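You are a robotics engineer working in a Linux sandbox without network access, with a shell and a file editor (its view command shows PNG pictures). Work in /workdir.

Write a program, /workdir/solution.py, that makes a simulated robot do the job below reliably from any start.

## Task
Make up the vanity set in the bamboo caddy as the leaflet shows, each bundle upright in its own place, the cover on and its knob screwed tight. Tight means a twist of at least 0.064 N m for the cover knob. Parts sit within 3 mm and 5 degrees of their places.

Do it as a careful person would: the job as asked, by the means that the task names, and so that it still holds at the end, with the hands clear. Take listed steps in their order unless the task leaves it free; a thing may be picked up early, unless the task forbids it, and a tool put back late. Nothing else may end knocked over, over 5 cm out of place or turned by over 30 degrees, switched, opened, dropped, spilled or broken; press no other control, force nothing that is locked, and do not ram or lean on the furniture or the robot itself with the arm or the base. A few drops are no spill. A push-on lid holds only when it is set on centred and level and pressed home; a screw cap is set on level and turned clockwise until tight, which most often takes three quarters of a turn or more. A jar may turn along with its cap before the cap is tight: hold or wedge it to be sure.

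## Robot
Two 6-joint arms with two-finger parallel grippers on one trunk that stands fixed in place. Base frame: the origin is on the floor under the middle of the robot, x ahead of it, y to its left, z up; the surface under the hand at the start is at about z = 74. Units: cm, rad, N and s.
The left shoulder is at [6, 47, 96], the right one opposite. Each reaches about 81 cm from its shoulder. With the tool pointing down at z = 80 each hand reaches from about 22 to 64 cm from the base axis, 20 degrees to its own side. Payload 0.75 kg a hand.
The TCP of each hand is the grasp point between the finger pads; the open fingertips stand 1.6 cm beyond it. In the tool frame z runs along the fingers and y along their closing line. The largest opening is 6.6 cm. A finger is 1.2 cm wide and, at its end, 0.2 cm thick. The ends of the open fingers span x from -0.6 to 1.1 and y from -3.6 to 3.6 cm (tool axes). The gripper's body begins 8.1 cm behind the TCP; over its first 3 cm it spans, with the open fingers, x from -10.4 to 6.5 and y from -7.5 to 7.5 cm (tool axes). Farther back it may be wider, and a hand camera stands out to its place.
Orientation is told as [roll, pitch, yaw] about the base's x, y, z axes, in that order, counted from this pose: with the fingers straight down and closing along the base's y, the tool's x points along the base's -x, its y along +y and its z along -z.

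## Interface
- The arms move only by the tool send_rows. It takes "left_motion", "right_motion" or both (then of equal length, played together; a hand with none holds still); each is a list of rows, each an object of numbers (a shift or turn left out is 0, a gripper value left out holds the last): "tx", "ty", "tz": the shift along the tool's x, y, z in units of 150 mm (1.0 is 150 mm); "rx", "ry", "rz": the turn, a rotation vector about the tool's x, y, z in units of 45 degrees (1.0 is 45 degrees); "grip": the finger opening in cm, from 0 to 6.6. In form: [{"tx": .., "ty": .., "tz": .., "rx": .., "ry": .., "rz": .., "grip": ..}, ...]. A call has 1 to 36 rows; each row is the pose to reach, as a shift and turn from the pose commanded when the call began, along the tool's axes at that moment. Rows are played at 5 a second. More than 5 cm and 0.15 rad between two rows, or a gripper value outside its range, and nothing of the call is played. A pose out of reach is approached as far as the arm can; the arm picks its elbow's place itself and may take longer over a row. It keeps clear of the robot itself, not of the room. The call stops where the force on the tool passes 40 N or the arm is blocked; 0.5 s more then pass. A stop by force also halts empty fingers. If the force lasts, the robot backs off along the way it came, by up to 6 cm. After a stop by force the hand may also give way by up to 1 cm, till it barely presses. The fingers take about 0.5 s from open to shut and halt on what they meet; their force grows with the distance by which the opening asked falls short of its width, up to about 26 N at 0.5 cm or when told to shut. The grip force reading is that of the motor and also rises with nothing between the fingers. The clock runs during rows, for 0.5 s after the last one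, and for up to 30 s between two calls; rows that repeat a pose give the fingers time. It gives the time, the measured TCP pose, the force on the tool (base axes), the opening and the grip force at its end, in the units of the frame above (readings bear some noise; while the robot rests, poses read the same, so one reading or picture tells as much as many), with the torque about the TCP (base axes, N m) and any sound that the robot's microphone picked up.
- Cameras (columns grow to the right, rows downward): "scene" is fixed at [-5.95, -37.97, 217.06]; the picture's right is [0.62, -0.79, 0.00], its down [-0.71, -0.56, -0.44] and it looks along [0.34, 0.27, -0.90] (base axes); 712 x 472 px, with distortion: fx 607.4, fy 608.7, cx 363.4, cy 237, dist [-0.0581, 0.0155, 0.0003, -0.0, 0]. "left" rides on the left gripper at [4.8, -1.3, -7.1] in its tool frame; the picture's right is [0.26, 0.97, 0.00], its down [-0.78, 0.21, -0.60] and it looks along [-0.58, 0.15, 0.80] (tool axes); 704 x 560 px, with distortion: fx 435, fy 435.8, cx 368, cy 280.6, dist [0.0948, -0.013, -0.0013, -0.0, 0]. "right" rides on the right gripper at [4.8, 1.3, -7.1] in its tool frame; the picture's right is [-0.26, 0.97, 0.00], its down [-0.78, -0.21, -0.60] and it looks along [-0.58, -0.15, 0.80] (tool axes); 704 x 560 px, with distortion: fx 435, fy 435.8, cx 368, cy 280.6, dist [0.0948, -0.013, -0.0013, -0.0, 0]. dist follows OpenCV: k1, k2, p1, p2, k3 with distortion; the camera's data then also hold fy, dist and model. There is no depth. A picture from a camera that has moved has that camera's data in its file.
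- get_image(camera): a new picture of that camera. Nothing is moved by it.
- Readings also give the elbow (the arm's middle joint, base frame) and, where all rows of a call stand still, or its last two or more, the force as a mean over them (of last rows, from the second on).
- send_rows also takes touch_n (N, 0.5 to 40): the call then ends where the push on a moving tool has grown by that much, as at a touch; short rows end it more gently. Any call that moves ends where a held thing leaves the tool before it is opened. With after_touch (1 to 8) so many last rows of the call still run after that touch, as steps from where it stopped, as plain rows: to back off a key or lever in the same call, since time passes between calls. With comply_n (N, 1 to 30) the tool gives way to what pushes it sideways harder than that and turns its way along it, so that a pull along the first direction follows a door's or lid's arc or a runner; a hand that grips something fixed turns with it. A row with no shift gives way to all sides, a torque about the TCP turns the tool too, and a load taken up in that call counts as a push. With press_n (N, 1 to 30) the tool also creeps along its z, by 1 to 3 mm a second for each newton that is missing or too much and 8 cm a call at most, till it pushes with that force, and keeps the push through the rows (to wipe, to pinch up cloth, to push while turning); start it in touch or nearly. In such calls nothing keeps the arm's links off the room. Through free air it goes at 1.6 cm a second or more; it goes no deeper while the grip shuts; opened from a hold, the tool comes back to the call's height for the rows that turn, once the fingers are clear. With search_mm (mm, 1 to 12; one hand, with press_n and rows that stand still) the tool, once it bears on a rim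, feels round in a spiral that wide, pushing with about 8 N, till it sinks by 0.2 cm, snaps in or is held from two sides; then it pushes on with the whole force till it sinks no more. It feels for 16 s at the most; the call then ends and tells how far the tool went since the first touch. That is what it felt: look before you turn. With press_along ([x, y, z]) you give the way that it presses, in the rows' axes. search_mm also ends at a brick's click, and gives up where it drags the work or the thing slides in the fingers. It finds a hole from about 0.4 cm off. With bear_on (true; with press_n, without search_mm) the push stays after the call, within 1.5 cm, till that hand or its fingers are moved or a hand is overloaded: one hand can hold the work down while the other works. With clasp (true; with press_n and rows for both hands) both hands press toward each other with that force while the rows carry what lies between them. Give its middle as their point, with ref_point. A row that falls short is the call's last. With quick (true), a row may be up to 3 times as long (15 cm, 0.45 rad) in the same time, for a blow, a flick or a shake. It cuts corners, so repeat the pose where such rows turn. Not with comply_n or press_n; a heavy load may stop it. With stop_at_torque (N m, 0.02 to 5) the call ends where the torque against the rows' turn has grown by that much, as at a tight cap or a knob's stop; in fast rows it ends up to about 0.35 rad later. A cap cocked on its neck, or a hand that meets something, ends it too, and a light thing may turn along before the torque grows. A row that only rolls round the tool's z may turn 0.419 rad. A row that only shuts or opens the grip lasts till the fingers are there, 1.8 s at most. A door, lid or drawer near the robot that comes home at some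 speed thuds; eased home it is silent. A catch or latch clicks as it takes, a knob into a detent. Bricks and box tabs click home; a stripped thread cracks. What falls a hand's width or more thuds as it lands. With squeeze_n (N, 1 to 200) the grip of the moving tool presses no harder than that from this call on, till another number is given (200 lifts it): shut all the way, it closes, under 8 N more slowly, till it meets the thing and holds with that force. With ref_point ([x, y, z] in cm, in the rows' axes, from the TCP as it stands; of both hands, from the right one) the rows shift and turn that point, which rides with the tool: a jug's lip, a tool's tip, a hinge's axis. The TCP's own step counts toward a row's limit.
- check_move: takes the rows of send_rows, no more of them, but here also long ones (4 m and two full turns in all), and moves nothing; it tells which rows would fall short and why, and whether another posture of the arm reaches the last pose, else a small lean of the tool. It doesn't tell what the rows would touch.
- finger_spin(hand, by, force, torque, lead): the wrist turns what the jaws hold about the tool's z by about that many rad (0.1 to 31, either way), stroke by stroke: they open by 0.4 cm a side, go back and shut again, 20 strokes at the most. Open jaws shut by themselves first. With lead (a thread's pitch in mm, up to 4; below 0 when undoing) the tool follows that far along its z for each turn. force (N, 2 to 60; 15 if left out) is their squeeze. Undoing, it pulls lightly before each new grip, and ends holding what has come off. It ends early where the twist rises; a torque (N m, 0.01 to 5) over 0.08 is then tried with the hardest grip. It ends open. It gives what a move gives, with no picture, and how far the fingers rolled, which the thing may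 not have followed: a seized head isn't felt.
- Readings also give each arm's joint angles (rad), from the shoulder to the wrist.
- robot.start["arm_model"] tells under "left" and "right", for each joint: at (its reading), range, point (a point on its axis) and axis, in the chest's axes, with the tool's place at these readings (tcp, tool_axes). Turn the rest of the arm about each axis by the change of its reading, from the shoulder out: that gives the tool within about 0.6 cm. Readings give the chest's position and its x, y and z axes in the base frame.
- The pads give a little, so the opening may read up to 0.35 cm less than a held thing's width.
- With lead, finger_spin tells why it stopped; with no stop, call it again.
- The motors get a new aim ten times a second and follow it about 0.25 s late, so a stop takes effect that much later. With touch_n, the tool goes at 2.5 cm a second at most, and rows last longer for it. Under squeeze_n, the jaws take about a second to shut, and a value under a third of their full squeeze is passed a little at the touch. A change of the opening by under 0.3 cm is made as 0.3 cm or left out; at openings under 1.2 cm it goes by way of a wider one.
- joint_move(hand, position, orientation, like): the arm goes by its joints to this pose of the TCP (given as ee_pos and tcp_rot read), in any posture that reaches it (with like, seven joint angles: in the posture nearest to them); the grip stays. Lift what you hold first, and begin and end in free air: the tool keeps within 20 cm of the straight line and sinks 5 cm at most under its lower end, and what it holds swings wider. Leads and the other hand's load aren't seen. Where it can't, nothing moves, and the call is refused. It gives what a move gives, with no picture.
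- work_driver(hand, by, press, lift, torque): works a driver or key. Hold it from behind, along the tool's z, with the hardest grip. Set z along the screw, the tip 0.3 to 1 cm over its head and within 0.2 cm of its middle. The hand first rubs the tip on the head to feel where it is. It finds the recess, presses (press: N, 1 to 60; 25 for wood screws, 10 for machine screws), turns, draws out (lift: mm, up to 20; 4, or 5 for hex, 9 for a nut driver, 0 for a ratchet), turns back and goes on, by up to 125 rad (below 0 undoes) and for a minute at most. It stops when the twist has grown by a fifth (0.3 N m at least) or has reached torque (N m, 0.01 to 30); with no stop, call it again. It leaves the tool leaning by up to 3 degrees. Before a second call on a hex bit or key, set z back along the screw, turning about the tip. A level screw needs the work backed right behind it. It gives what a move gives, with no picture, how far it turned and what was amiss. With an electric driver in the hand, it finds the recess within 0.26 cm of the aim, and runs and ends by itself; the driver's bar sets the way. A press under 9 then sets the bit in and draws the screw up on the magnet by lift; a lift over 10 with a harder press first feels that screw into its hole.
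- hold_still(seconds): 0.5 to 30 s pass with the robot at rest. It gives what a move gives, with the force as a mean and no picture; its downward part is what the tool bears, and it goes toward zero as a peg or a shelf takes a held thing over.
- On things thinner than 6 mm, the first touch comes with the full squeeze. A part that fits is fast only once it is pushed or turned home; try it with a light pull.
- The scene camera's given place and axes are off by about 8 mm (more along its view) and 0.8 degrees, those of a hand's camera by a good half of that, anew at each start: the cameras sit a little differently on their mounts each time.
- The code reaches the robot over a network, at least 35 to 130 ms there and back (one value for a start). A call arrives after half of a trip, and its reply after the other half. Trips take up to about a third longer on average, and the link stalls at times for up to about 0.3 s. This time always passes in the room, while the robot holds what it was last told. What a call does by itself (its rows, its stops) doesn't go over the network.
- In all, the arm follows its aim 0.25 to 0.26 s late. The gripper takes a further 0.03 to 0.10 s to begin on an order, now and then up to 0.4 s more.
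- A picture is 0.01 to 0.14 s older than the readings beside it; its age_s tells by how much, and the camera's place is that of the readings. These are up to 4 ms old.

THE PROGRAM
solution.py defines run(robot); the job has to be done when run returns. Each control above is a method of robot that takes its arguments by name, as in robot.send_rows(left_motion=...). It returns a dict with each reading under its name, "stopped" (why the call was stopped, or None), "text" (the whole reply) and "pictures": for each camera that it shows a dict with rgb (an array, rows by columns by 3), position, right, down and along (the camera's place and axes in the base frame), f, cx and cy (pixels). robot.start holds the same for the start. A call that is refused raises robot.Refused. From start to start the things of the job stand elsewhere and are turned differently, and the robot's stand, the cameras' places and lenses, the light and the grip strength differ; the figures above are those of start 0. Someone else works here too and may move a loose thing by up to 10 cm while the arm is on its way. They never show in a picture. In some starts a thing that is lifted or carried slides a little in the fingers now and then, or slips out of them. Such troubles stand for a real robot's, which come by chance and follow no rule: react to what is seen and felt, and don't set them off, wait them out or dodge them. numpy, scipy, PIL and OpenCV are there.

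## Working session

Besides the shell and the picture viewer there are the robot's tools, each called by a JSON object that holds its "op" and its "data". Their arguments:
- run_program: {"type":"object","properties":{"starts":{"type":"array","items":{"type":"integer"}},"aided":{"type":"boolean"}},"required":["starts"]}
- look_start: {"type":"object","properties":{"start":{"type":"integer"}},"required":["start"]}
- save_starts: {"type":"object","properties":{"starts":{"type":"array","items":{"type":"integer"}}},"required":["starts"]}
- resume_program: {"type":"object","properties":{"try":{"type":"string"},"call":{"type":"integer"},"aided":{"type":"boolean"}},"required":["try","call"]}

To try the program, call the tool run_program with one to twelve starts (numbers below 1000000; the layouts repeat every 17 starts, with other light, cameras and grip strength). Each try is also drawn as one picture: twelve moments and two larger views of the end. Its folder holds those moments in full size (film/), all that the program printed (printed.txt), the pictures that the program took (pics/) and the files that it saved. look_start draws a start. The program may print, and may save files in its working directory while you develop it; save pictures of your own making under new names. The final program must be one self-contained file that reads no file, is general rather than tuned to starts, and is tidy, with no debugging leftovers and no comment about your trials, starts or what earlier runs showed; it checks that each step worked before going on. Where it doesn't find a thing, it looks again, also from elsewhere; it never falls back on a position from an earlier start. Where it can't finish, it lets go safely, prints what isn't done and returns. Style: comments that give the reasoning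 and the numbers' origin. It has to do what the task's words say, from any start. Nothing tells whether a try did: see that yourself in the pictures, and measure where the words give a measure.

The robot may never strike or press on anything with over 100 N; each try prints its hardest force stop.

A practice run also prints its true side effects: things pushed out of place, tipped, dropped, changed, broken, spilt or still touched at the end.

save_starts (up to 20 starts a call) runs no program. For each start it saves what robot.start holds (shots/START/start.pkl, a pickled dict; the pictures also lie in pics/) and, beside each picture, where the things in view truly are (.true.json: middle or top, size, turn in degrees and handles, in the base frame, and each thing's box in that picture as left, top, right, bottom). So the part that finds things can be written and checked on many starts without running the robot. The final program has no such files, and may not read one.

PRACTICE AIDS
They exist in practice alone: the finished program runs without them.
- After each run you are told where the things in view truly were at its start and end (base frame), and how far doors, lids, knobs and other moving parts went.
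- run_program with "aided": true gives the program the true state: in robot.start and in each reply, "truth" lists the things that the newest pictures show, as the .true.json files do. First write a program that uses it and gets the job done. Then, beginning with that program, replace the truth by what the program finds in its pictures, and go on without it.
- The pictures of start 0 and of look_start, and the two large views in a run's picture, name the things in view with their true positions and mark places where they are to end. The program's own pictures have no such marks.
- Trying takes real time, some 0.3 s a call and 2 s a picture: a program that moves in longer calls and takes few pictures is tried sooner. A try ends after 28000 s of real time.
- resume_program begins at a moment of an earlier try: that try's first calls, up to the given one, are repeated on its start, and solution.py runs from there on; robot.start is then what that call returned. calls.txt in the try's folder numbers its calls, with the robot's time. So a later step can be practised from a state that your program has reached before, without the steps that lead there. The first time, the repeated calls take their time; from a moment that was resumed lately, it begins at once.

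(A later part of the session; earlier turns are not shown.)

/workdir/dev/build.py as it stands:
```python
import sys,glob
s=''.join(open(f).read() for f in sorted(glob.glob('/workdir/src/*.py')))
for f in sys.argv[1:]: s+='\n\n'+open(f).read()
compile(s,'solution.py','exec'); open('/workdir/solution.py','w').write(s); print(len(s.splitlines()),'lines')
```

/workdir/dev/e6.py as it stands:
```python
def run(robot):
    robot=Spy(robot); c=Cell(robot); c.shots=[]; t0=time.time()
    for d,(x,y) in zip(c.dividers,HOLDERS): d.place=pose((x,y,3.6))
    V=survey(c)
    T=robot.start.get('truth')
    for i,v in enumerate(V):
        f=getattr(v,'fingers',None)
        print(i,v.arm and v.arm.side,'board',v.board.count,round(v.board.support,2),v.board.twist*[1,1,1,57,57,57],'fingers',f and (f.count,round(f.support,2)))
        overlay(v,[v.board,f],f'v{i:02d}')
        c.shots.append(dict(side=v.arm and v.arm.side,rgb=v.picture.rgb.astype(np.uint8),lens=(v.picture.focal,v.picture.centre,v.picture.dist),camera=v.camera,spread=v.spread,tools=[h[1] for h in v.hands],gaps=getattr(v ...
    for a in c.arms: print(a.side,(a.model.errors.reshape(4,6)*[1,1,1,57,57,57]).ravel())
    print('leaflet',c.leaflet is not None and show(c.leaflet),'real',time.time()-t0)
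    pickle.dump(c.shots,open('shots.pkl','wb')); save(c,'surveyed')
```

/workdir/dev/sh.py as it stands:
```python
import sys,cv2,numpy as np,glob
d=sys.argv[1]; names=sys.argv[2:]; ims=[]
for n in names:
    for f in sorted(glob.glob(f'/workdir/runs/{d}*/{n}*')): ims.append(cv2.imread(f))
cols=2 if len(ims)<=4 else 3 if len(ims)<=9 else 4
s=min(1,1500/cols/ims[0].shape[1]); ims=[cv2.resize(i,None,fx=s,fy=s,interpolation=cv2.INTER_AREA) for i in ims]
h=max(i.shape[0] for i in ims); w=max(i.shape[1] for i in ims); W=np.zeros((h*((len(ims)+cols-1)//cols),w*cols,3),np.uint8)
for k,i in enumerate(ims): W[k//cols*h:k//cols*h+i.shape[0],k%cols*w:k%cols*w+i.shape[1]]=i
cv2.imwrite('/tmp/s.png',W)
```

{"op": "run_program", "data": {"starts": [0,1,2,3,4,5,6,7,8,9,10,11], "aided": true}}

```text
start 0: the simulator could not run this start; take another

start 1: the program did not end by itself; ended at 60 s after 28 calls; force stops 0; side effects: none; picture: runs/016_start1/film.png
truly, at the start (base frame, cm): divider middle [54.2, -13.2, 78.5], turned -96.0 degrees; divider middle [53.5, -19.1, 78.5], turned -96.0 degrees; pink swab bundle middle [44.3, 18.2, 78.6], turned 120.0 degrees; blue banded pad stack middle [74.1, 18.7, 75.8], turned 85.0 degrees; black swab bundle middle [37.9, 10.5, 78.6], turned -63.0 degrees; clear cover middle [65.0, -7.1, 78.3], turned 89.0 degrees; cover knob middle [39.9, -15.6, 76.2], turned 145.0 degrees; bamboo caddy middle [50.9, 2.3, 76.9], turned -96.0 degrees; vanity set kitting board middle [51.9, 2.2, 75.2], turned -96.0 degrees
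truly, at the end (base frame, cm): divider middle [54.2, -13.2, 78.5], turned -96.0 degrees; divider middle [53.5, -19.1, 78.5], turned -96.0 degrees; pink swab bundle middle [44.3, 18.2, 78.6], turned 120.0 degrees; blue banded pad stack middle [74.1, 18.7, 75.8], turned 85.0 degrees; black swab bundle middle [37.9, 10.5, 78.6], turned -63.0 degrees; clear cover middle [65.0, -7.1, 78.3], turned 89.0 degrees; cover knob middle [39.9, -15.6, 76.2], turned 145.0 degrees; bamboo caddy middle [50.9, 2.3, 76.9], turned -96.0 degrees; vanity set kitting board middle [51.9, 2.2, 75.2], turned -96.0 degrees

start 2: the program ran to its end; ended at 108 s after 34 calls; force stops 0; side effects: none; picture: runs/016_start2/film.png
truly, at the start (base frame, cm): divider middle [58.0, -19.6, 78.5], turned -84.0 degrees; divider middle [58.6, -25.6, 78.5], turned -84.0 degrees; pink swab bundle middle [38.8, 0.9, 78.6], turned -151.0 degrees; blue banded pad stack middle [58.5, 13.4, 78.3], turned 99.0 degrees; black swab bundle middle [41.1, 12.8, 78.6], turned -176.0 degrees; clear cover middle [62.1, -0.2, 78.3], turned 76.0 degrees; cover knob middle [41.3, -13.0, 76.2], turned -64.0 degrees; bamboo caddy middle [51.5, -5.2, 76.9], turned -84.0 degrees; vanity set kitting board middle [52.5, -5.1, 75.2], turned -84.0 degrees
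truly, at the end (base frame, cm): divider middle [58.0, -19.6, 78.5], turned -84.0 degrees; divider middle [58.6, -25.6, 78.5], turned -84.0 degrees; pink swab bundle middle [38.8, 0.9, 78.6], turned -151.0 degrees; blue banded pad stack middle [58.5, 13.4, 78.3], turned 99.0 degrees; black swab bundle middle [41.1, 12.8, 78.6], turned -176.0 degrees; clear cover middle [62.1, -0.2, 78.3], turned 76.0 degrees; cover knob middle [41.3, -13.0, 76.2], turned -64.0 degrees
0 None board 500 0.75 [ 0.39 -0.06 -0.97 -0.03  0.21  0.36] fingers None
1 left board 500 0.82 [ 0.97  0.64  1.1  -0.37 -1.41  2.88] fingers (247, np.float64(0.97))
2 left board 500 0.74 [ 0.11  0.02 -0.1   0.   -0.05 -0.16] fingers (247, np.float64(0.95))
3 left board 500 0.81 [ 0.04  0.06  0.35  0.37 -0.34 -0.18] fingers (264, np.float64(0.92))
4 left board 500 0.78 [-0.07 -0.04 -0.12  0.06  0.09  0.04] fingers (247, np.float64(0.83))
5 left board 500 0.76 [ 0.03 -0.02 -0.06  0.03  0.05 -0.02] fingers (265, np.float64(0.89))
6 left board 500 0.75 [ 0.05  0.02  0.06  0.08 -0.03  0.01] fingers (247, np.float64(0.93))
7 left board 500 0.83 [ 0.02  0.02  0.04  0.03  0.01 -0.02] fingers (247, np.float64(0.94))
8 right board 500 0.79 [-0.36 -1.84  0.71 -3.84  4.44  0.67] fingers (252, np.float64(0.96))
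9 right board 500 0.76 [-0.31  0.04  0.94  1.17  1.49  0.14] fingers (252, np.float64(0.97))
10 right board 500 0.85 [-0.14 -0.13  0.01 -0.    0.18  0.23] fingers (263, np.float64(0.98))
11 right board 500 0.81 [ 0.11  0.15 -0.01  0.08 -0.21 -0.15] fingers (252, np.float64(0.97))
12 right board 500 0.81 [ 0.16 -0.06 -0.1  -0.2  -0.09 -0.08] fingers (265, np.float64(0.95))
13 right board 500 0.76 [ 0.   -0.01  0.05  0.05  0.02 -0.02] fingers (252, np.float64(0.96))
14 right board 500 0.8 [-0.11  0.08  0.15  0.16  0.27  0.01] fingers (252, np.float64(0.94))
left [-0.75  0.45 -0.31 -0.21 -0.02 -0.52 -0.   -0.   -0.   -0.18  1.27  1.96  0.03  0.02 -0.01 -0.02  0.01  0.01  0.27 -0.8   0.09 -0.17 -0.11  0.71]
right [-1.64 -0.71 -0.33  0.19 -0.3  -0.32  0.03  0.   -0.01 -7.09 -1.69  4.12  0.03  0.    0.01 -0.02 -0.25  0.03  0.09  0.21  0.23  0.03  0.46 -0.14]
leaflet [-2.76 34.54 12.98] tilt(3.3,-49.2) yaw 3.4 real 666.6287500858307
CHECKPOINT surveyed call 34

start 3: the simulator could not run this start; take another

start 4: the simulator could not run this start; take another

start 5: the program ran to its end; ended at 111 s after 34 calls; force stops 0; side effects: none; picture: runs/016_start5/film.png
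truly, at the start (base frame, cm): divider middle [51.0, -10.0, 78.5], turned -91.0 degrees; divider middle [50.9, -16.0, 78.5], turned -91.0 degrees; pink swab bundle middle [36.2, 0.3, 78.6], turned -135.0 degrees; blue banded pad stack middle [59.7, 25.1, 78.3], turned 17.0 degrees; black swab bundle middle [36.0, 29.6, 78.6], turned 80.0 degrees; clear cover middle [61.0, 8.4, 78.3], turned 123.0 degrees; cover knob middle [31.2, 23.2, 75.3], turned -15.0 degrees; bamboo caddy middle [46.2, 5.1, 76.9], turned -91.0 degrees; vanity set kitting board middle [47.2, 5.1, 75.2], turned -91.0 degrees
truly, at the end (base frame, cm): divider middle [51.0, -10.0, 78.5], turned -91.0 degrees; divider middle [50.9, -16.0, 78.5], turned -91.0 degrees; pink swab bundle middle [36.2, 0.3, 78.6], turned -135.0 degrees; blue banded pad stack middle [59.7, 25.1, 78.3], turned 17.0 degrees; black swab bundle middle [36.0, 29.6, 78.6], turned 80.0 degrees; clear cover middle [61.0, 8.4, 78.3], turned 123.0 degrees; cover knob middle [31.2, 23.2, 75.3], turned -15.0 degrees
0 None board 500 0.74 [ 0.02 -0.32  0.88  0.06 -0.06 -0.25] fingers None
1 left board 500 0.79 [-0.07 -1.95  0.42  2.72 -0.04 -1.81] fingers (238, np.float64(0.93))
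2 left board 500 0.83 [-0.12 -0.14 -0.08  0.11 -0.16 -0.25] fingers (238, np.float64(0.95))
3 left board 461 0.88 [ 0.16  0.02  0.15  0.02 -0.25  0.19] fingers (263, np.float64(0.71))
4 left board 500 0.83 [-0.13  0.02 -0.04 -0.06  0.14  0.08] fingers (238, np.float64(0.86))
5 left board 210 0.8 [-0.06  0.05  0.05 -0.04  0.03  0.15] fingers (262, np.float64(0.98))
6 left board 500 0.81 [-0.03  0.07  0.05  0.05 -0.   -0.06] fingers (238, np.float64(0.96))
7 left board 500 0.81 [ 0.09  0.11  0.03  0.1  -0.12 -0.  ] fingers (238, np.float64(0.97))
8 right board 500 0.81 [-1.2  -1.05 -0.29 -4.68  2.08 -6.63] fingers (264, np.float64(0.98))
9 right board 500 0.81 [ 0.06 -1.19 -0.73 -1.59 -0.44  1.31] fingers (264, np.float64(0.98))
10 right board 493 0.82 [ 0.01  0.13 -0.05  0.   -0.19  0.02] fingers (265, np.float64(0.97))
11 right board 500 0.88 [ 0.07  0.06 -0.01 -0.   -0.04 -0.09] fingers (264, np.float64(0.98))
12 right board 500 0.83 [ 0.07 -0.04 -0.04 -0.12 -0.02 -0.01] fingers (266, np.float64(0.92))
13 right board 500 0.81 [-0.05  0.02  0.07  0.05  0.05 -0.05] fingers (264, np.float64(0.98))
14 right board 500 0.85 [ 0.02  0.04  0.01  0.03 -0.   -0.07] fingers (265, np.float64(0.95))
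left [ 0.71  2.42 -0.04 -0.15 -0.12 -0.47  0.01 -0.   -0.   -1.07  2.09 -2.01  0.03  0.02  0.03  0.04 -0.27 -0.01  0.51  0.33  0.42  0.28  0.06  0.03]
right [ 0.12  1.18  0.01  0.21 -0.15  0.61  0.    0.    0.   -2.43 -0.31 -6.74  0.04 -0.01  0.01 -0.01 -0.1  -0.04  0.25 -0.04 -1.1   0.11 -0.22  0.42]
leaflet [10.13 32.65 13.75] tilt(-1.1,-49.3) yaw -1.4 real 664.5072901248932
CHECKPOINT surveyed call 34

start 6: the simulator could not run this start; take another

start 7: the program ran to its end; ended at 104 s after 34 calls; force stops 0; side effects: none; picture: runs/016_start7/film.png
truly, at the start (base frame, cm): divider middle [49.5, -20.6, 78.5], turned -86.0 degrees; divider middle [49.9, -26.6, 78.5], turned -86.0 degrees; pink swab bundle middle [33.9, -0.9, 78.6], turned -73.0 degrees; blue banded pad stack middle [59.7, -19.0, 78.3], turned 70.0 degrees; black swab bundle middle [38.2, -21.5, 78.6], turned 96.0 degrees; clear cover middle [55.2, -1.7, 78.3], turned -94.0 degrees; cover knob middle [48.6, -31.4, 76.2], turned 12.0 degrees; bamboo caddy middle [43.6, -6.0, 76.9], turned -86.0 degrees; vanity set kitting board middle [44.6, -5.9, 75.2], turned -86.0 degrees
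truly, at the end (base frame, cm): divider middle [49.5, -20.6, 78.5], turned -86.0 degrees; divider middle [49.9, -26.6, 78.5], turned -86.0 degrees; pink swab bundle middle [33.9, -0.9, 78.6], turned -73.0 degrees; blue banded pad stack middle [59.7, -19.0, 78.3], turned 70.0 degrees; black swab bundle middle [38.2, -21.5, 78.6], turned 96.0 degrees; clear cover middle [55.2, -1.7, 78.3], turned -94.0 degrees; cover knob middle [48.6, -31.4, 76.2], turned 12.0 degrees
0 None board 500 0.72 [ 0.04 -0.01 -0.59 -0.13 -0.06  0.54] fingers None
1 left board 500 0.82 [ 1.99  1.18  0.69  0.89 -1.53  1.53] fingers (237, np.float64(0.9))
2 left board 500 0.75 [-0.38 -0.45 -0.59 -0.14  0.41  0.21] fingers (237, np.float64(0.85))
3 left board 500 0.76 [-0.17  0.27  0.03  0.27  0.08  0.16] fingers (264, np.float64(0.29))
4 left board 500 0.75 [ 0.16 -0.35 -0.   -0.17 -0.22 -0.1 ] fingers (237, np.float64(0.74))
5 left board 500 0.77 [ 0.01 -0.19  0.01 -0.03 -0.05 -0.09] fingers (265, np.float64(0.34))
6 left board 500 0.86 [ 0.03 -0.07 -0.08  0.04  0.1   0.05] fingers (237, np.float64(0.79))
7 left board 500 0.75 [-0.07 -0.12 -0.05 -0.04  0.04  0.01] fingers (237, np.float64(0.58))
8 right board 500 0.87 [-0.52  0.02  1.94 -1.61  3.38  1.35] fingers (239, np.float64(0.94))
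9 right board 500 0.82 [-0.21 -0.21  0.36 -0.14  0.57  0.31] fingers (239, np.float64(0.97))
10 right board 497 0.94 [-0.04 -0.1  -0.02 -0.14  0.24  0.19] fingers (264, np.float64(0.89))
11 right board 500 0.87 [-0.12 -0.03  0.1  -0.08  0.23  0.11] fingers (239, np.float64(0.6))
12 right board 500 0.9 [-0.05  0.    0.07  0.01  0.09 -0.04] fingers (265, np.float64(0.91))
13 right board 500 0.82 [-0.01  0.07  0.04  0.1   0.01  0.01] fingers (239, np.float64(0.97))
14 right board 500 0.88 [-0.04  0.01  0.03  0.08  0.04  0.06] fingers (239, np.float64(0.85))
left [-1.51  0.35  0.79  0.3  -0.16 -0.75 -0.01  0.    0.   -1.2   1.08  0.62  0.01 -0.27 -0.11 -0.26  0.01  0.    0.23 -0.18  0.35  0.21 -0.91  0.62]
right [-1.36 -1.5  -0.42 -0.24 -0.34 -0.63  0.02 -0.   -0.   -4.85 -0.75  2.29 -0.   -0.02  0.04 -0.04 -0.09  0.01 -0.16 -0.28  0.58  0.15  0.13  0.73]
leaflet [-4.64 35.18 12.53] tilt(3.8,-48.8) yaw 4.0 real 649.4502861499786
CHECKPOINT surveyed call 34

start 8: the program ran to its end; ended at 110 s after 34 calls; force stops 0; side effects: none; picture: runs/016_start8/film.png
truly, at the start (base frame, cm): divider middle [52.2, -3.2, 78.5], turned -84.0 degrees; divider middle [52.8, -9.2, 78.5], turned -84.0 degrees; pink swab bundle middle [24.5, 19.5, 75.8], turned -86.0 degrees; blue banded pad stack middle [53.3, 45.7, 75.9], turned -172.0 degrees; black swab bundle middle [37.2, 6.6, 78.6], turned 40.0 degrees; clear cover middle [60.4, -15.2, 78.1], turned 180.0 degrees; cover knob middle [46.9, -6.5, 76.2], turned -137.0 degrees; bamboo caddy middle [45.7, 11.2, 76.9], turned -84.0 degrees; vanity set kitting board middle [46.7, 11.3, 75.2], turned -84.0 degrees
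truly, at the end (base frame, cm): divider middle [52.2, -3.2, 78.5], turned -84.0 degrees; divider middle [52.8, -9.2, 78.5], turned -84.0 degrees; pink swab bundle middle [24.5, 19.5, 75.8], turned -86.0 degrees; blue banded pad stack middle [53.3, 45.7, 75.9], turned -172.0 degrees; black swab bundle middle [37.2, 6.6, 78.6], turned 40.0 degrees; clear cover middle [60.4, -15.2, 78.1], turned 180.0 degrees; cover knob middle [46.9, -6.5, 76.2], turned -137.0 degrees; bamboo caddy middle [45.7, 11.2, 76.9], turned -84.0 degrees
0 None board 500 0.69 [ 0.13 -0.02  0.35 -0.06  0.1   0.11] fingers None
1 left board 500 0.86 [ 0.68 -0.63  0.62 -3.42 -2.73  3.78] fingers (232, np.float64(0.97))
2 left board 500 0.86 [ 0.07  0.06  0.   -0.12  0.19  0.04] fingers (232, np.float64(0.96))
3 left board 379 0.97 [ 0.21 -0.12  0.12 -0.16 -0.27 -0.2 ] fingers (263, np.float64(0.73))
4 left board 500 0.8 [-0.09 -0.04 -0.07 -0.    0.11  0.05] fingers (231, np.float64(0.65))
5 left board 500 0.76 [ 0.06 -0.02  0.05  0.01 -0.07 -0.01] fingers (265, np.float64(0.92))
6 left board 500 0.86 [ 0.01 -0.03 -0.02 -0.01 -0.02 -0.08] fingers (232, np.float64(0.95))
7 left board 500 0.9 [ 0.1  -0.    0.06  0.   -0.06 -0.13] fingers (231, np.float64(0.8))
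8 right board 500 0.84 [-0.83  2.13  0.86  2.22  1.66 -1.9 ] fingers (264, np.float64(0.98))
9 right board 500 0.81 [ 0.17  0.04 -0.47 -0.23 -0.34 -0.13] fingers (264, np.float64(0.98))
10 right board 500 0.78 [ 0.04 -0.01 -0.02 -0.01 -0.01 -0.01] fingers (264, np.float64(0.87))
11 right board 500 0.85 [-0.08  0.07  0.09  0.1   0.11  0.01] fingers (264, np.float64(0.77))
12 right board 500 0.69 [ 0.07 -0.09 -0.1   0.09 -0.11  0.05] fingers (265, np.float64(0.91))
13 right board 500 0.8 [ 0.06  0.09  0.06  0.05 -0.05 -0.06] fingers (264, np.float64(0.96))
14 right board 500 0.84 [-0.08 -0.    0.11  0.02  0.13  0.04] fingers (264, np.float64(0.93))
left [-0.22 -0.69 -0.44 -0.29  0.18  0.02 -0.01 -0.   -0.01  3.38 -0.06  2.42  0.01 -0.02  0.01  0.02 -0.08  0.02 -0.12  0.01  0.53 -0.05  0.1   0.22]
right [-0.4   1.14  0.16  0.34 -0.12  0.53  0.01  0.    0.01 -0.34  2.47  0.05  0.03 -0.02  0.03  0.01 -0.03  0.    0.09  0.05 -1.23  0.28 -0.16  0.32]
leaflet [-7.76 32.27 13.15] tilt(8.9,-48.2) yaw 9.8 real 661.9221656322479
CHECKPOINT surveyed call 34

start 9: the simulator could not run this start; take another

start 10: the program ran to its end; ended at 95 s after 34 calls; force stops 0; side effects: none; picture: runs/016_start10/film.png
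truly, at the start (base frame, cm): divider middle [52.7, -23.9, 78.5], turned -95.0 degrees; divider middle [52.2, -29.9, 78.5], turned -95.0 degrees; pink swab bundle middle [47.6, 26.3, 75.8], turned 179.0 degrees; blue banded pad stack middle [59.7, 12.8, 78.3], turned -26.0 degrees; black swab bundle middle [42.9, 9.8, 78.6], turned -157.0 degrees; clear cover middle [62.8, -16.8, 78.3], turned -117.0 degrees; cover knob middle [35.7, -19.2, 76.2], turned -93.0 degrees; bamboo caddy middle [49.0, -8.5, 76.9], turned -95.0 degrees
truly, at the end (base frame, cm): divider middle [52.7, -23.9, 78.5], turned -95.0 degrees; divider middle [52.2, -29.9, 78.5], turned -95.0 degrees; pink swab bundle middle [47.6, 26.3, 75.8], turned 179.0 degrees; blue banded pad stack middle [59.7, 12.8, 78.3], turned -26.0 degrees; black swab bundle middle [42.9, 9.8, 78.6], turned -157.0 degrees; clear cover middle [62.8, -16.8, 78.3], turned -117.0 degrees; cover knob middle [35.7, -19.2, 76.2], turned -93.0 degrees
0 None board 500 0.61 [-1.08 -0.19  0.62  0.   -0.19 -0.67] fingers None
1 left board 500 0.82 [-2.31 -1.71 -0.4   1.5   2.46 -5.65] fingers (228, np.float64(0.96))
2 left board 500 0.86 [-0.25  0.14 -0.1  -0.18  0.35  0.25] fingers (228, np.float64(0.85))
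3 left board 500 0.75 [ 0.18  0.08  0.08  0.02  0.05 -0.05] fingers (263, np.float64(0.96))
4 left board 500 0.86 [-0.01 -0.09 -0.13 -0.04  0.19 -0.05] fingers (228, np.float64(0.96))
5 left board 263 0.78 [ 0.02  0.02  0.02 -0.09 -0.02  0.01] fingers (265, np.float64(0.91))
6 left board 500 0.8 [ 0.01  0.01  0.04  0.11 -0.02 -0.03] fingers (228, np.float64(0.95))
7 left board 500 0.89 [-0.07  0.07 -0.08  0.08  0.12  0.03] fingers (228, np.float64(0.96))
8 right board 500 0.9 [-1.43 -0.93 -0.   -2.91  1.59 -6.04] fingers (262, np.float64(0.96))
9 right board 500 0.92 [-0.03 -0.1  -0.19 -0.1  -0.28 -0.12] fingers (262, np.float64(0.98))
10 right board 500 0.98 [-0.17 -0.18 -0.16 -0.23  0.07  0.13] fingers (264, np.float64(0.94))
11 right board 500 0.86 [-0.01 -0.05 -0.13 -0.15 -0.13  0.06] fingers (262, np.float64(0.98))
12 right board 291 0.93 [-0.07 -0.05  0.02 -0.02  0.03  0.03] fingers (266, np.float64(0.96))
13 right board 500 0.89 [ 0.03 -0.08 -0.08 -0.07  0.01 -0.04] fingers (264, np.float64(0.93))
14 right board 500 0.86 [ 0.03  0.05 -0.05  0.11 -0.08  0.  ] fingers (262, np.float64(0.98))
left [ 2.08 -0.14 -0.13 -0.15 -0.28  1.44  0.02  0.   -0.01 -1.54 -0.58 -2.22 -0.    0.    0.02 -0.06 -0.19 -0.01 -0.26  0.    0.72  0.09  0.46 -0.17]
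right [ 1.73  1.4  -0.16  0.13 -0.05  1.57  0.02  0.   -0.   -1.73 -0.23 -3.26 -0.01  0.02  0.02 -0.03 -0.1  -0.02  0.32  0.19 -0.33  0.21 -0.06 -0.05]
leaflet [ 2.92 35.11 12.94] tilt(-11.4,-48.3) yaw -11.6 real 647.941267490387
CHECKPOINT surveyed call 34

start 11: the program ran to its end; ended at 114 s after 35 calls; force stops 0; side effects: none; picture: runs/016_start11/film.png
truly, at the start (base frame, cm): divider middle [48.9, -12.0, 78.5], turned -87.0 degrees; divider middle [49.2, -18.0, 78.5], turned -87.0 degrees; pink swab bundle middle [42.2, 24.8, 78.6], turned -74.0 degrees; blue banded pad stack middle [59.9, -13.3, 78.3], turned -122.0 degrees; black swab bundle middle [30.8, -0.1, 78.6], turned 131.0 degrees; clear cover middle [55.4, 17.0, 78.3], turned -68.0 degrees; cover knob middle [45.7, -26.8, 75.3], turned 143.0 degrees; bamboo caddy middle [43.1, 2.7, 76.9], turned -87.0 degrees; vanity set kitting board middle [44.1, 2.7, 75.2], turned -87.0 degrees
truly, at the end (base frame, cm): divider middle [48.9, -12.0, 78.5], turned -87.0 degrees; divider middle [49.2, -18.0, 78.5], turned -87.0 degrees; pink swab bundle middle [42.2, 24.8, 78.6], turned -74.0 degrees; blue banded pad stack middle [59.9, -13.3, 78.3], turned -122.0 degrees; black swab bundle middle [30.8, -0.1, 78.6], turned 131.0 degrees; clear cover middle [55.4, 17.0, 78.3], turned -68.0 degrees; cover knob middle [45.7, -26.8, 75.3], turned 143.0 degrees
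0 None board 500 0.64 [-0.1   0.15 -0.93 -0.06  0.02 -0.21] fingers None
1 left board 500 0.73 [ 1.28 -1.65  1.56 -2.55 -2.83  2.25] fingers (228, np.float64(0.97))
2 left board 500 0.87 [ 0.17  0.4   0.56  0.6  -0.61  0.5 ] fingers (228, np.float64(0.76))
3 left board 500 0.8 [ 0.06 -0.13  0.05 -0.22 -0.2  -0.08] fingers (263, np.float64(0.94))
4 left board 500 0.81 [-0.19  0.15 -0.04  0.13  0.24  0.13] fingers (228, np.float64(0.8))
5 left board 453 0.81 [ 0.02 -0.06 -0.03 -0.04  0.11 -0.  ] fingers (263, np.float64(0.95))
6 left board 500 0.84 [ 0.06  0.1   0.12  0.14 -0.13 -0.07] fingers (228, np.float64(0.96))
7 left board 500 0.9 [ 0.04 -0.12 -0.04 -0.06  0.   -0.12] fingers (228, np.float64(0.93))
8 right board 500 0.69 [ 3.89 -0.02 -1.11 -0.51 -4.71  0.45] fingers (244, np.float64(0.96))
9 right board 500 0.87 [-0.11  0.01 -0.02 -0.2   0.14  0.29] fingers (244, np.float64(0.97))
10 right board 500 0.76 [-0.05  0.14  0.22  0.23  0.15  0.03] fingers (265, np.float64(0.94))
11 right board 500 0.86 [-0.01 -0.02  0.03  0.02  0.03  0.03] fingers (244, np.float64(0.96))
12 right board 500 0.9 [-0.11  0.04  0.08  0.12  0.1   0.02] fingers (267, np.float64(0.93))
13 right board 500 0.74 [ 0.01  0.05  0.01 -0.01  0.   -0.05] fingers (244, np.float64(0.96))
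14 right board 500 0.93 [-0.04  0.    0.    0.02  0.08  0.03] fingers (244, np.float64(0.97))
left [-0.1   0.07 -0.76 -0.54  0.28 -0.44 -0.02 -0.01 -0.01  3.66  0.1   0.6   0.02 -0.    0.   -0.01 -0.17  0.    0.35  0.06  0.72  0.08  0.58 -0.22]
right [-0.04 -0.42  0.04  0.16  0.21 -0.47 -0.01 -0.   -0.    3.35 -3.11 -0.76 -0.01 -0.01 -0.01  0.08 -0.1  -0.    0.5  -0.11  0.45 -0.01  0.32 -0.61]
leaflet [ 8.11 34.67 12.61] tilt(-1.0,-49.6) yaw -1.2 real 655.3336756229401
CHECKPOINT surveyed call 35
```

```bash
cd /workdir && python3 dev/sh.py 016_start7 v01 v02 v03 v04 v05 v07
```

```text
(no output)
```

View /tmp/s.png

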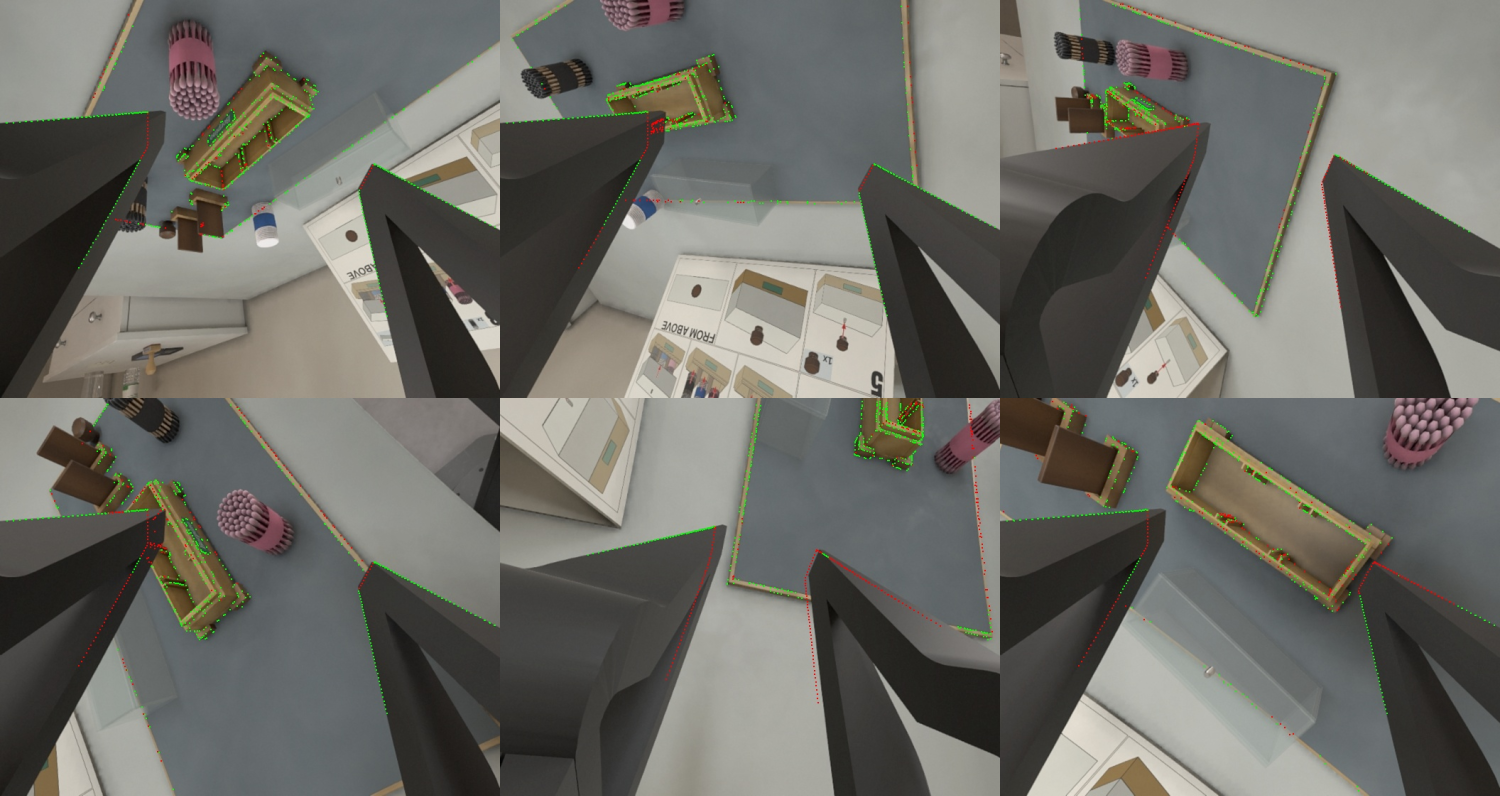

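{"op": "run_program", "data": {"starts": [0,1,4,6,12], "aided": true}}

```text
start 0: the program ran to its end; ended at 78 s after 35 calls; force stops 0; side effects: none; picture: runs/017_start0/film.png
truly, at the start (base frame, cm): divider middle [47.9, -21.4, 78.5], turned -95.0 degrees; divider middle [47.4, -27.4, 78.5], turned -95.0 degrees; pink swab bundle middle [46.9, 18.6, 78.6], turned 121.0 degrees; blue banded pad stack middle [62.0, -24.7, 76.3], turned 83.0 degrees; black swab bundle middle [35.3, -15.1, 78.6], turned -142.0 degrees; clear cover middle [58.0, -9.7, 78.3], turned 70.0 degrees; cover knob middle [41.5, 9.9, 76.2], turned -27.0 degrees; bamboo caddy middle [44.3, -6.1, 76.9], turned -95.0 degrees; vanity set kitting board middle [45.3, -6.1, 75.2], turned -95.0 degrees
truly, at the end (base frame, cm): divider middle [47.9, -21.4, 78.5], turned -95.0 degrees; divider middle [47.4, -27.4, 78.5], turned -95.0 degrees; pink swab bundle middle [46.9, 18.6, 78.6], turned 121.0 degrees; blue banded pad stack middle [62.0, -24.7, 76.3], turned 83.0 degrees; black swab bundle middle [35.3, -15.1, 78.6], turned -142.0 degrees; clear cover middle [58.0, -9.7, 78.3], turned 70.0 degrees; cover knob middle [41.5, 9.9, 76.2], turned -27.0 degrees
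0 None board 500 0.7 [-0.26 -0.2  -0.2   0.01  0.12 -0.73] fingers None
1 left board 500 0.73 [-1.13  0.41 -0.57  3.62  1.12 -3.59] fingers (264, np.float64(0.94))
2 left board 500 0.81 [ 0.73  0.26  0.09  0.66 -0.47 -0.59] fingers (264, np.float64(0.94))
3 left board 377 0.84 [ 0.   -0.05 -0.09 -0.05  0.03  0.  ] fingers (265, np.float64(0.77))
4 left board 500 0.85 [ 0.   -0.1  -0.07 -0.24 -0.02 -0.05] fingers (264, np.float64(0.98))
5 left board 268 0.69 [ 0.05 -0.04  0.01  0.   -0.02 -0.04] fingers (267, np.float64(0.87))
6 left board 500 0.76 [-0.06  0.04 -0.06  0.04  0.18 -0.01] fingers (264, np.float64(0.96))
7 left board 500 0.81 [ 0.03  0.04  0.06  0.04 -0.07  0.05] fingers (265, np.float64(0.81))
8 right board 500 0.74 [-1.42  0.02 -0.03  0.75 -0.45 -0.81] fingers (265, np.float64(0.97))
9 right board 500 0.81 [ 0.04 -0.36  0.17 -0.25  0.6  -0.02] fingers (264, np.float64(0.98))
10 right board 500 0.9 [ 0.13  0.14 -0.08  0.25 -0.15 -0.27] fingers (266, np.float64(0.91))
11 right board 500 0.83 [ 0.16  0.04 -0.01 -0.06 -0.05 -0.2 ] fingers (265, np.float64(0.95))
12 right board 500 0.75 [ 0.04 -0.05 -0.07 -0.02 -0.05  0.  ] fingers (269, np.float64(0.86))
13 right board 500 0.81 [-0.05  0.02 -0.02  0.08  0.01 -0.01] fingers (263, np.float64(0.94))
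14 right board 500 0.88 [ 0.13 -0.04 -0.1  -0.08 -0.13 -0.05] fingers (264, np.float64(0.9))
left [ 1.97  0.68  0.16  0.2  -0.02  1.04  0.03  0.    0.   -1.59  1.71 -2.06 -0.01 -0.01  0.02  0.   -0.07 -0.01 -0.37  0.13 -1.02  0.37  0.31 -0.1 ]
right [ 1.84  1.65  0.02  0.03  0.14  1.37  0.01  0.   -0.    0.71  0.7   0.59  0.03  0.02  0.01 -0.   -0.05  0.    0.6  -0.34 -0.43 -0.32 -0.15  0.26]
leaflet [-2.48 32.35 12.8 ] tilt(-7.3,-48.8) yaw -5.6 real 93.4472222328186
CHECKPOINT surveyed call 35

start 1: the program ran to its end; ended at 82 s after 34 calls; force stops 0; side effects: none; picture: runs/017_start1/film.png
truly, at the start (base frame, cm): divider middle [54.2, -13.2, 78.5], turned -96.0 degrees; divider middle [53.5, -19.1, 78.5], turned -96.0 degrees; pink swab bundle middle [44.3, 18.2, 78.6], turned 120.0 degrees; blue banded pad stack middle [74.1, 18.7, 75.8], turned 85.0 degrees; black swab bundle middle [37.9, 10.5, 78.6], turned -63.0 degrees; clear cover middle [65.0, -7.1, 78.3], turned 89.0 degrees; cover knob middle [39.9, -15.6, 76.2], turned 145.0 degrees; bamboo caddy middle [50.9, 2.3, 76.9], turned -96.0 degrees; vanity set kitting board middle [51.9, 2.2, 75.2], turned -96.0 degrees
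truly, at the end (base frame, cm): divider middle [54.2, -13.2, 78.5], turned -96.0 degrees; divider middle [53.5, -19.1, 78.5], turned -96.0 degrees; pink swab bundle middle [44.3, 18.2, 78.6], turned 120.0 degrees; blue banded pad stack middle [74.1, 18.7, 75.8], turned 85.0 degrees; black swab bundle middle [37.9, 10.5, 78.6], turned -63.0 degrees; clear cover middle [65.0, -7.1, 78.3], turned 89.0 degrees; cover knob middle [39.9, -15.6, 76.2], turned 145.0 degrees
0 None board 500 0.69 [-0.03 -0.18  0.58 -0.03  0.22 -0.02] fingers None
1 left board 500 0.86 [-0.34 -0.01  0.08  0.02  0.24  3.93] fingers (239, np.float64(0.97))
2 left board 500 0.85 [-0.13  0.08  0.28 -0.08 -0.4  -0.23] fingers (239, np.float64(0.97))
3 left board 500 0.79 [ 0.13  0.01  0.1   0.07 -0.12 -0.1 ] fingers (263, np.float64(0.94))
4 left board 500 0.82 [-0.    0.09  0.04  0.15  0.07  0.02] fingers (239, np.float64(0.92))
5 left board 352 0.86 [-0.01 -0.   -0.03 -0.01  0.02  0.02] fingers (265, np.float64(0.95))
6 left board 500 0.87 [ 0.04 -0.05 -0.    0.03  0.01 -0.08] fingers (239, np.float64(0.94))
7 left board 500 0.84 [ 0.1   0.06  0.11  0.13 -0.1  -0.02] fingers (239, np.float64(0.9))
8 right board 500 0.82 [-0.63  0.    0.74  2.91 -1.18  3.28] fingers (258, np.float64(0.93))
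9 right board 500 0.89 [ 0.1   0.05 -0.07  0.02 -0.14  0.04] fingers (258, np.float64(0.96))
10 right board 500 0.81 [ 0.06 -0.09 -0.16 -0.07 -0.12  0.05] fingers (264, np.float64(0.91))
11 right board 500 0.87 [ 0.03 -0.1  -0.14 -0.13 -0.07  0.03] fingers (258, np.float64(0.97))
12 right board 500 0.9 [ 0.08 -0.08 -0.09 -0.07  0.03  0.07] fingers (266, np.float64(0.94))
13 right board 500 0.84 [ 0.07  0.1  -0.02  0.12 -0.02 -0.06] fingers (258, np.float64(0.88))
14 right board 500 0.84 [-0.06 -0.03  0.04  0.03  0.05  0.05] fingers (258, np.float64(0.94))
left [-0.38  0.89 -0.33 -0.31 -0.17 -0.29  0.01 -0.01 -0.   -1.74  1.58  4.47  0.02 -0.    0.   -0.01 -0.11  0.03  0.04  0.02  0.33  0.08  0.49  0.39]
right [-0.21  0.65  0.22  0.17  0.21 -0.16 -0.02 -0.    0.01  2.81  0.1   1.12  0.04  0.02  0.01  0.   -0.13  0.01  0.19  0.22 -0.1   0.5   0.29  0.12]
leaflet [ 7.08 33.38 13.71] tilt(-2.9,-49.2) yaw -2.6 real 94.23528528213501
CHECKPOINT surveyed call 34

start 4: the program ran to its end; ended at 81 s after 34 calls; force stops 0; side effects: none; picture: runs/017_start4/film.png
truly, at the start (base frame, cm): divider middle [49.6, -22.0, 78.5], turned -94.0 degrees; divider middle [49.1, -27.9, 78.5], turned -94.0 degrees; pink swab bundle middle [43.6, 16.3, 78.6], turned 67.0 degrees; blue banded pad stack middle [57.1, 8.2, 78.3], turned 138.0 degrees; black swab bundle middle [32.2, -13.0, 78.6], turned -31.0 degrees; clear cover middle [60.6, -7.3, 78.3], turned -75.0 degrees; cover knob middle [34.3, -2.3, 76.2], turned -131.0 degrees; bamboo caddy middle [45.7, -6.6, 76.9], turned -94.0 degrees; vanity set kitting board middle [46.7, -6.7, 75.2], turned -94.0 degrees
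truly, at the end (base frame, cm): divider middle [49.6, -22.0, 78.5], turned -94.0 degrees; divider middle [49.1, -27.9, 78.5], turned -94.0 degrees; pink swab bundle middle [43.6, 16.3, 78.6], turned 67.0 degrees; blue banded pad stack middle [57.1, 8.2, 78.3], turned 138.0 degrees; black swab bundle middle [32.2, -13.0, 78.6], turned -31.0 degrees; clear cover middle [60.6, -7.3, 78.3], turned -75.0 degrees; cover knob middle [34.3, -2.3, 76.2], turned -131.0 degrees
0 None board 500 0.75 [ 0.17  0.06 -0.12  0.02 -0.03  0.35] fingers None
1 left board 500 0.85 [ 2.05 -1.23  1.74 -1.08 -3.29  2.85] fingers (237, np.float64(0.97))
2 left board 500 0.86 [ 0.19 -0.4  -0.14 -0.37 -0.04 -0.65] fingers (237, np.float64(0.97))
3 left board 500 0.86 [ 0.04  0.01 -0.04 -0.13 -0.07  0.02] fingers (264, np.float64(0.94))
4 left board 500 0.74 [ 0.06 -0.07  0.04  0.05 -0.05 -0.03] fingers (237, np.float64(0.97))
5 left board 487 0.75 [-0.04 -0.15 -0.12 -0.16  0.05 -0.05] fingers (265, np.float64(0.92))
6 left board 500 0.79 [-0.03  0.1   0.04  0.13  0.01  0.07] fingers (237, np.float64(0.87))
7 left board 500 0.87 [-0.   -0.04 -0.01  0.03 -0.   -0.04] fingers (237, np.float64(0.89))
8 right board 500 0.77 [-1.03 -0.11  3.21 -3.73  6.3  -6.63] fingers (248, np.float64(0.95))
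9 right board 500 0.93 [-0.01 -0.02  0.23 -0.11  0.21  0.03] fingers (248, np.float64(0.94))
10 right board 500 0.82 [ 0.14 -0.04 -0.4  -0.13 -0.4   0.07] fingers (264, np.float64(0.93))
11 right board 500 0.86 [-0.04 -0.06 -0.01  0.05  0.13  0.09] fingers (248, np.float64(0.83))
12 right board 278 0.95 [-0.02  0.09  0.06  0.11  0.06 -0.07] fingers (266, np.float64(0.93))
13 right board 500 0.81 [-0.05  0.04  0.06  0.05  0.01 -0.06] fingers (248, np.float64(0.96))
14 right board 500 0.87 [ 0.01 -0.   -0.04 -0.06 -0.04 -0.04] fingers (248, np.float64(0.82))
left [-0.11  1.26 -0.14  0.22  0.2  -0.74 -0.01  0.   -0.01  2.92  1.67  1.65  0.03 -0.01 -0.   -0.   -0.08  0.01  0.18 -0.4   0.4   0.47  0.08 -0.44]
right [-1.59  1.05  0.05  0.75 -0.34  0.48  0.03  0.01  0.   -7.21  0.35 -2.47 -0.01  0.03 -0.01 -0.12 -0.12 -0.02  0.33  0.44  0.32  0.2   0.06 -0.05]
leaflet [-7.97 32.42 13.09] tilt(6.4,-48.9) yaw 7.1 real 100.21420979499817
CHECKPOINT surveyed call 34

start 6: the program ran to its end; ended at 83 s after 35 calls; force stops 0; side effects: none; picture: runs/017_start6/film.png
truly, at the start (base frame, cm): divider middle [49.3, -13.1, 78.5], turned -88.0 degrees; divider middle [49.5, -19.1, 78.5], turned -88.0 degrees; pink swab bundle middle [37.8, 36.3, 75.8], turned -174.0 degrees; blue banded pad stack middle [64.8, -1.7, 77.4], turned -84.0 degrees; black swab bundle middle [33.4, 19.7, 78.6], turned -41.0 degrees; clear cover middle [59.3, 11.5, 78.3], turned -115.0 degrees; cover knob middle [41.7, -22.4, 76.2], turned -21.0 degrees; bamboo caddy middle [43.8, 1.7, 76.9], turned -88.0 degrees; vanity set kitting board middle [44.8, 1.8, 75.2], turned -88.0 degrees
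truly, at the end (base frame, cm): divider middle [49.3, -13.1, 78.5], turned -88.0 degrees; divider middle [49.5, -19.1, 78.5], turned -88.0 degrees; pink swab bundle middle [37.8, 36.3, 75.8], turned -174.0 degrees; blue banded pad stack middle [64.8, -1.7, 77.4], turned -84.0 degrees; black swab bundle middle [33.4, 19.7, 78.6], turned -41.0 degrees; clear cover middle [59.3, 11.5, 78.3], turned -115.0 degrees; cover knob middle [41.7, -22.4, 76.2], turned -21.0 degrees
0 None board 500 0.73 [-0.1   0.17 -0.56 -0.05 -0.02  0.14] fingers None
1 left board 500 0.8 [ 0.32 -0.4   0.31  1.78 -0.75 -1.9 ] fingers (260, np.float64(0.92))
2 left board 500 0.85 [-0.22  0.11 -0.    0.45  0.43  0.3 ] fingers (260, np.float64(0.94))
3 left board 500 0.86 [ 0.15  0.12  0.17  0.22 -0.15  0.13] fingers (264, np.float64(0.78))
4 left board 500 0.78 [ 0.03  0.02 -0.08 -0.05 -0.05 -0.02] fingers (260, np.float64(0.55))
5 left board 500 0.85 [ 0.01 -0.02  0.07  0.02 -0.06 -0.04] fingers (266, np.float64(0.95))
6 left board 438 0.78 [-0.06 -0.   -0.04 -0.03  0.04  0.03] fingers (260, np.float64(0.97))
7 left board 500 0.9 [ 0.03 -0.02 -0.   -0.02 -0.02 -0.03] fingers (260, np.float64(0.9))
8 right board 500 0.72 [ 0.9  -0.77 -0.81 -1.49 -1.69 -2.54] fingers (256, np.float64(0.98))
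9 right board 500 0.86 [ 0.21 -0.41 -0.6  -1.22 -0.55  0.71] fingers (256, np.float64(0.91))
10 right board 500 0.95 [ 0.05  0.14 -0.06  0.2  -0.17 -0.01] fingers (264, np.float64(0.97))
11 right board 500 0.87 [-0.07  0.1   0.12  0.12  0.08  0.01] fingers (256, np.float64(0.91))
12 right board 500 0.85 [-0.07 -0.04  0.06  0.03  0.07  0.07] fingers (266, np.float64(0.83))
13 right board 500 0.85 [ 0.04  0.04 -0.04  0.12 -0.15 -0.08] fingers (256, np.float64(0.94))
14 right board 500 0.84 [ 0.07  0.02 -0.05 -0.02 -0.07 -0.04] fingers (256, np.float64(0.95))
left [ 0.45  1.16  0.05  0.23 -0.01 -0.43 -0.    0.   -0.    0.38  0.79 -3.43  0.    0.01 -0.01  0.02 -0.02 -0.02 -0.11  0.03 -0.38  0.16 -0.05  0.04]
right [ 0.31  0.09 -0.14 -0.13  0.02 -0.09 -0.01 -0.   -0.    0.84 -0.66 -4.22  0.02  0.01  0.02  0.03 -0.17 -0.03  0.18  0.09 -0.02  0.27  0.07  0.62]
leaflet [-3.1  33.97 13.05] tilt(2.1,-49.3) yaw 2.3 real 99.78626680374146
CHECKPOINT surveyed call 35

start 12: the program ran to its end; ended at 88 s after 34 calls; force stops 0; side effects: none; picture: runs/017_start12/film.png
truly, at the start (base frame, cm): divider middle [59.2, -20.5, 78.5], turned -87.0 degrees; divider middle [59.5, -26.5, 78.5], turned -87.0 degrees; pink swab bundle middle [32.5, 4.1, 75.8], turned 90.0 degrees; blue banded pad stack middle [71.9, 14.2, 77.4], turned 82.0 degrees; black swab bundle middle [45.8, -7.6, 78.6], turned -136.0 degrees; clear cover middle [65.5, -5.9, 78.3], turned -114.0 degrees; cover knob middle [40.9, 10.9, 76.2], turned 64.0 degrees; bamboo caddy middle [53.5, -5.7, 76.9], turned -87.0 degrees
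truly, at the end (base frame, cm): divider middle [59.2, -20.5, 78.5], turned -87.0 degrees; divider middle [59.5, -26.5, 78.5], turned -87.0 degrees; pink swab bundle middle [32.5, 4.1, 75.8], turned 90.0 degrees; blue banded pad stack middle [71.9, 14.2, 77.4], turned 82.0 degrees; black swab bundle middle [45.8, -7.6, 78.6], turned -136.0 degrees; clear cover middle [65.5, -5.9, 78.3], turned -114.0 degrees; cover knob middle [40.9, 10.9, 76.2], turned 64.0 degrees
0 None board 500 0.76 [-0.06  0.19 -0.75 -0.11  0.02  0.16] fingers None
1 left board 500 0.81 [-0.41 -0.08 -0.71  0.32  2.35 -1.5 ] fingers (235, np.float64(0.96))
2 left board 500 0.88 [ 0.13 -0.28 -0.01 -0.32 -0.01 -0.26] fingers (235, np.float64(0.96))
3 left board 500 0.84 [ 0.04  0.08  0.07 -0.03 -0.05  0.13] fingers (263, np.float64(0.97))
4 left board 500 0.86 [-0.14 -0.07 -0.21 -0.14  0.22 -0.03] fingers (235, np.float64(0.95))
5 left board 347 0.9 [ 0.1   0.01  0.11  0.04 -0.12 -0.03] fingers (263, np.float64(0.91))
6 left board 500 0.84 [-0.17  0.06 -0.1   0.06  0.18  0.12] fingers (235, np.float64(0.96))
7 left board 500 0.81 [ 0.01  0.01  0.01  0.08 -0.03  0.01] fingers (235, np.float64(0.97))
8 right board 500 0.8 [-0.18  2.01  0.68  2.08  2.18  0.49] fingers (261, np.float64(0.95))
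9 right board 500 0.9 [-0.03 -0.51 -0.25 -0.73 -0.41  0.61] fingers (261, np.float64(0.83))
10 right board 500 0.79 [-0.01 -0.11 -0.14 -0.06 -0.08  0.03] fingers (265, np.float64(0.94))
11 right board 500 0.81 [ 0.04 -0.03 -0.1  -0.11 -0.09 -0.04] fingers (261, np.float64(0.97))
12 right board 394 0.88 [ 0.12  0.06 -0.09  0.03 -0.1  -0.04] fingers (265, np.float64(0.88))
13 right board 500 0.79 [ 0.02  0.05  0.02  0.11 -0.08 -0.01] fingers (261, np.float64(0.95))
14 right board 500 0.76 [ 0.05 -0.02 -0.04 -0.02 -0.05 -0.06] fingers (261, np.float64(0.98))
left [-0.68 -0.97 -0.3  -0.44 -0.19  0.2   0.   -0.   -0.01 -0.18 -1.23 -1.81  0.03  0.01 -0.01  0.03 -0.14 -0.01  0.33  0.12  0.5   0.28  0.19  0.27]
right [-0.73  0.14 -0.31  0.03 -0.11 -0.04  0.01 -0.   -0.01 -1.88  1.78  2.72  0.01  0.01 -0.01 -0.02 -0.04  0.02 -0.02 -0.4  -0.77  0.05 -0.18  0.11]
leaflet [ 7.44 31.23 12.87] tilt(-0.9,-49.1) yaw -1.8 real 104.02603006362915
CHECKPOINT surveyed call 34
```

```bash
cd /workdir && sed -i "s/^        print(i,v.arm and.*$//; s/^    for a in c.arms: print.*$/    print(np.array([v.board.support for v in V]))/" dev/e6.py && python3 dev/build.py dev/aid.py dev/e6.py && free -g
```

```text
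1602 lines
               total        used        free      shared  buff/cache   available
Mem:               3           0           3           0           0           3
Swap:              0           0           0
```

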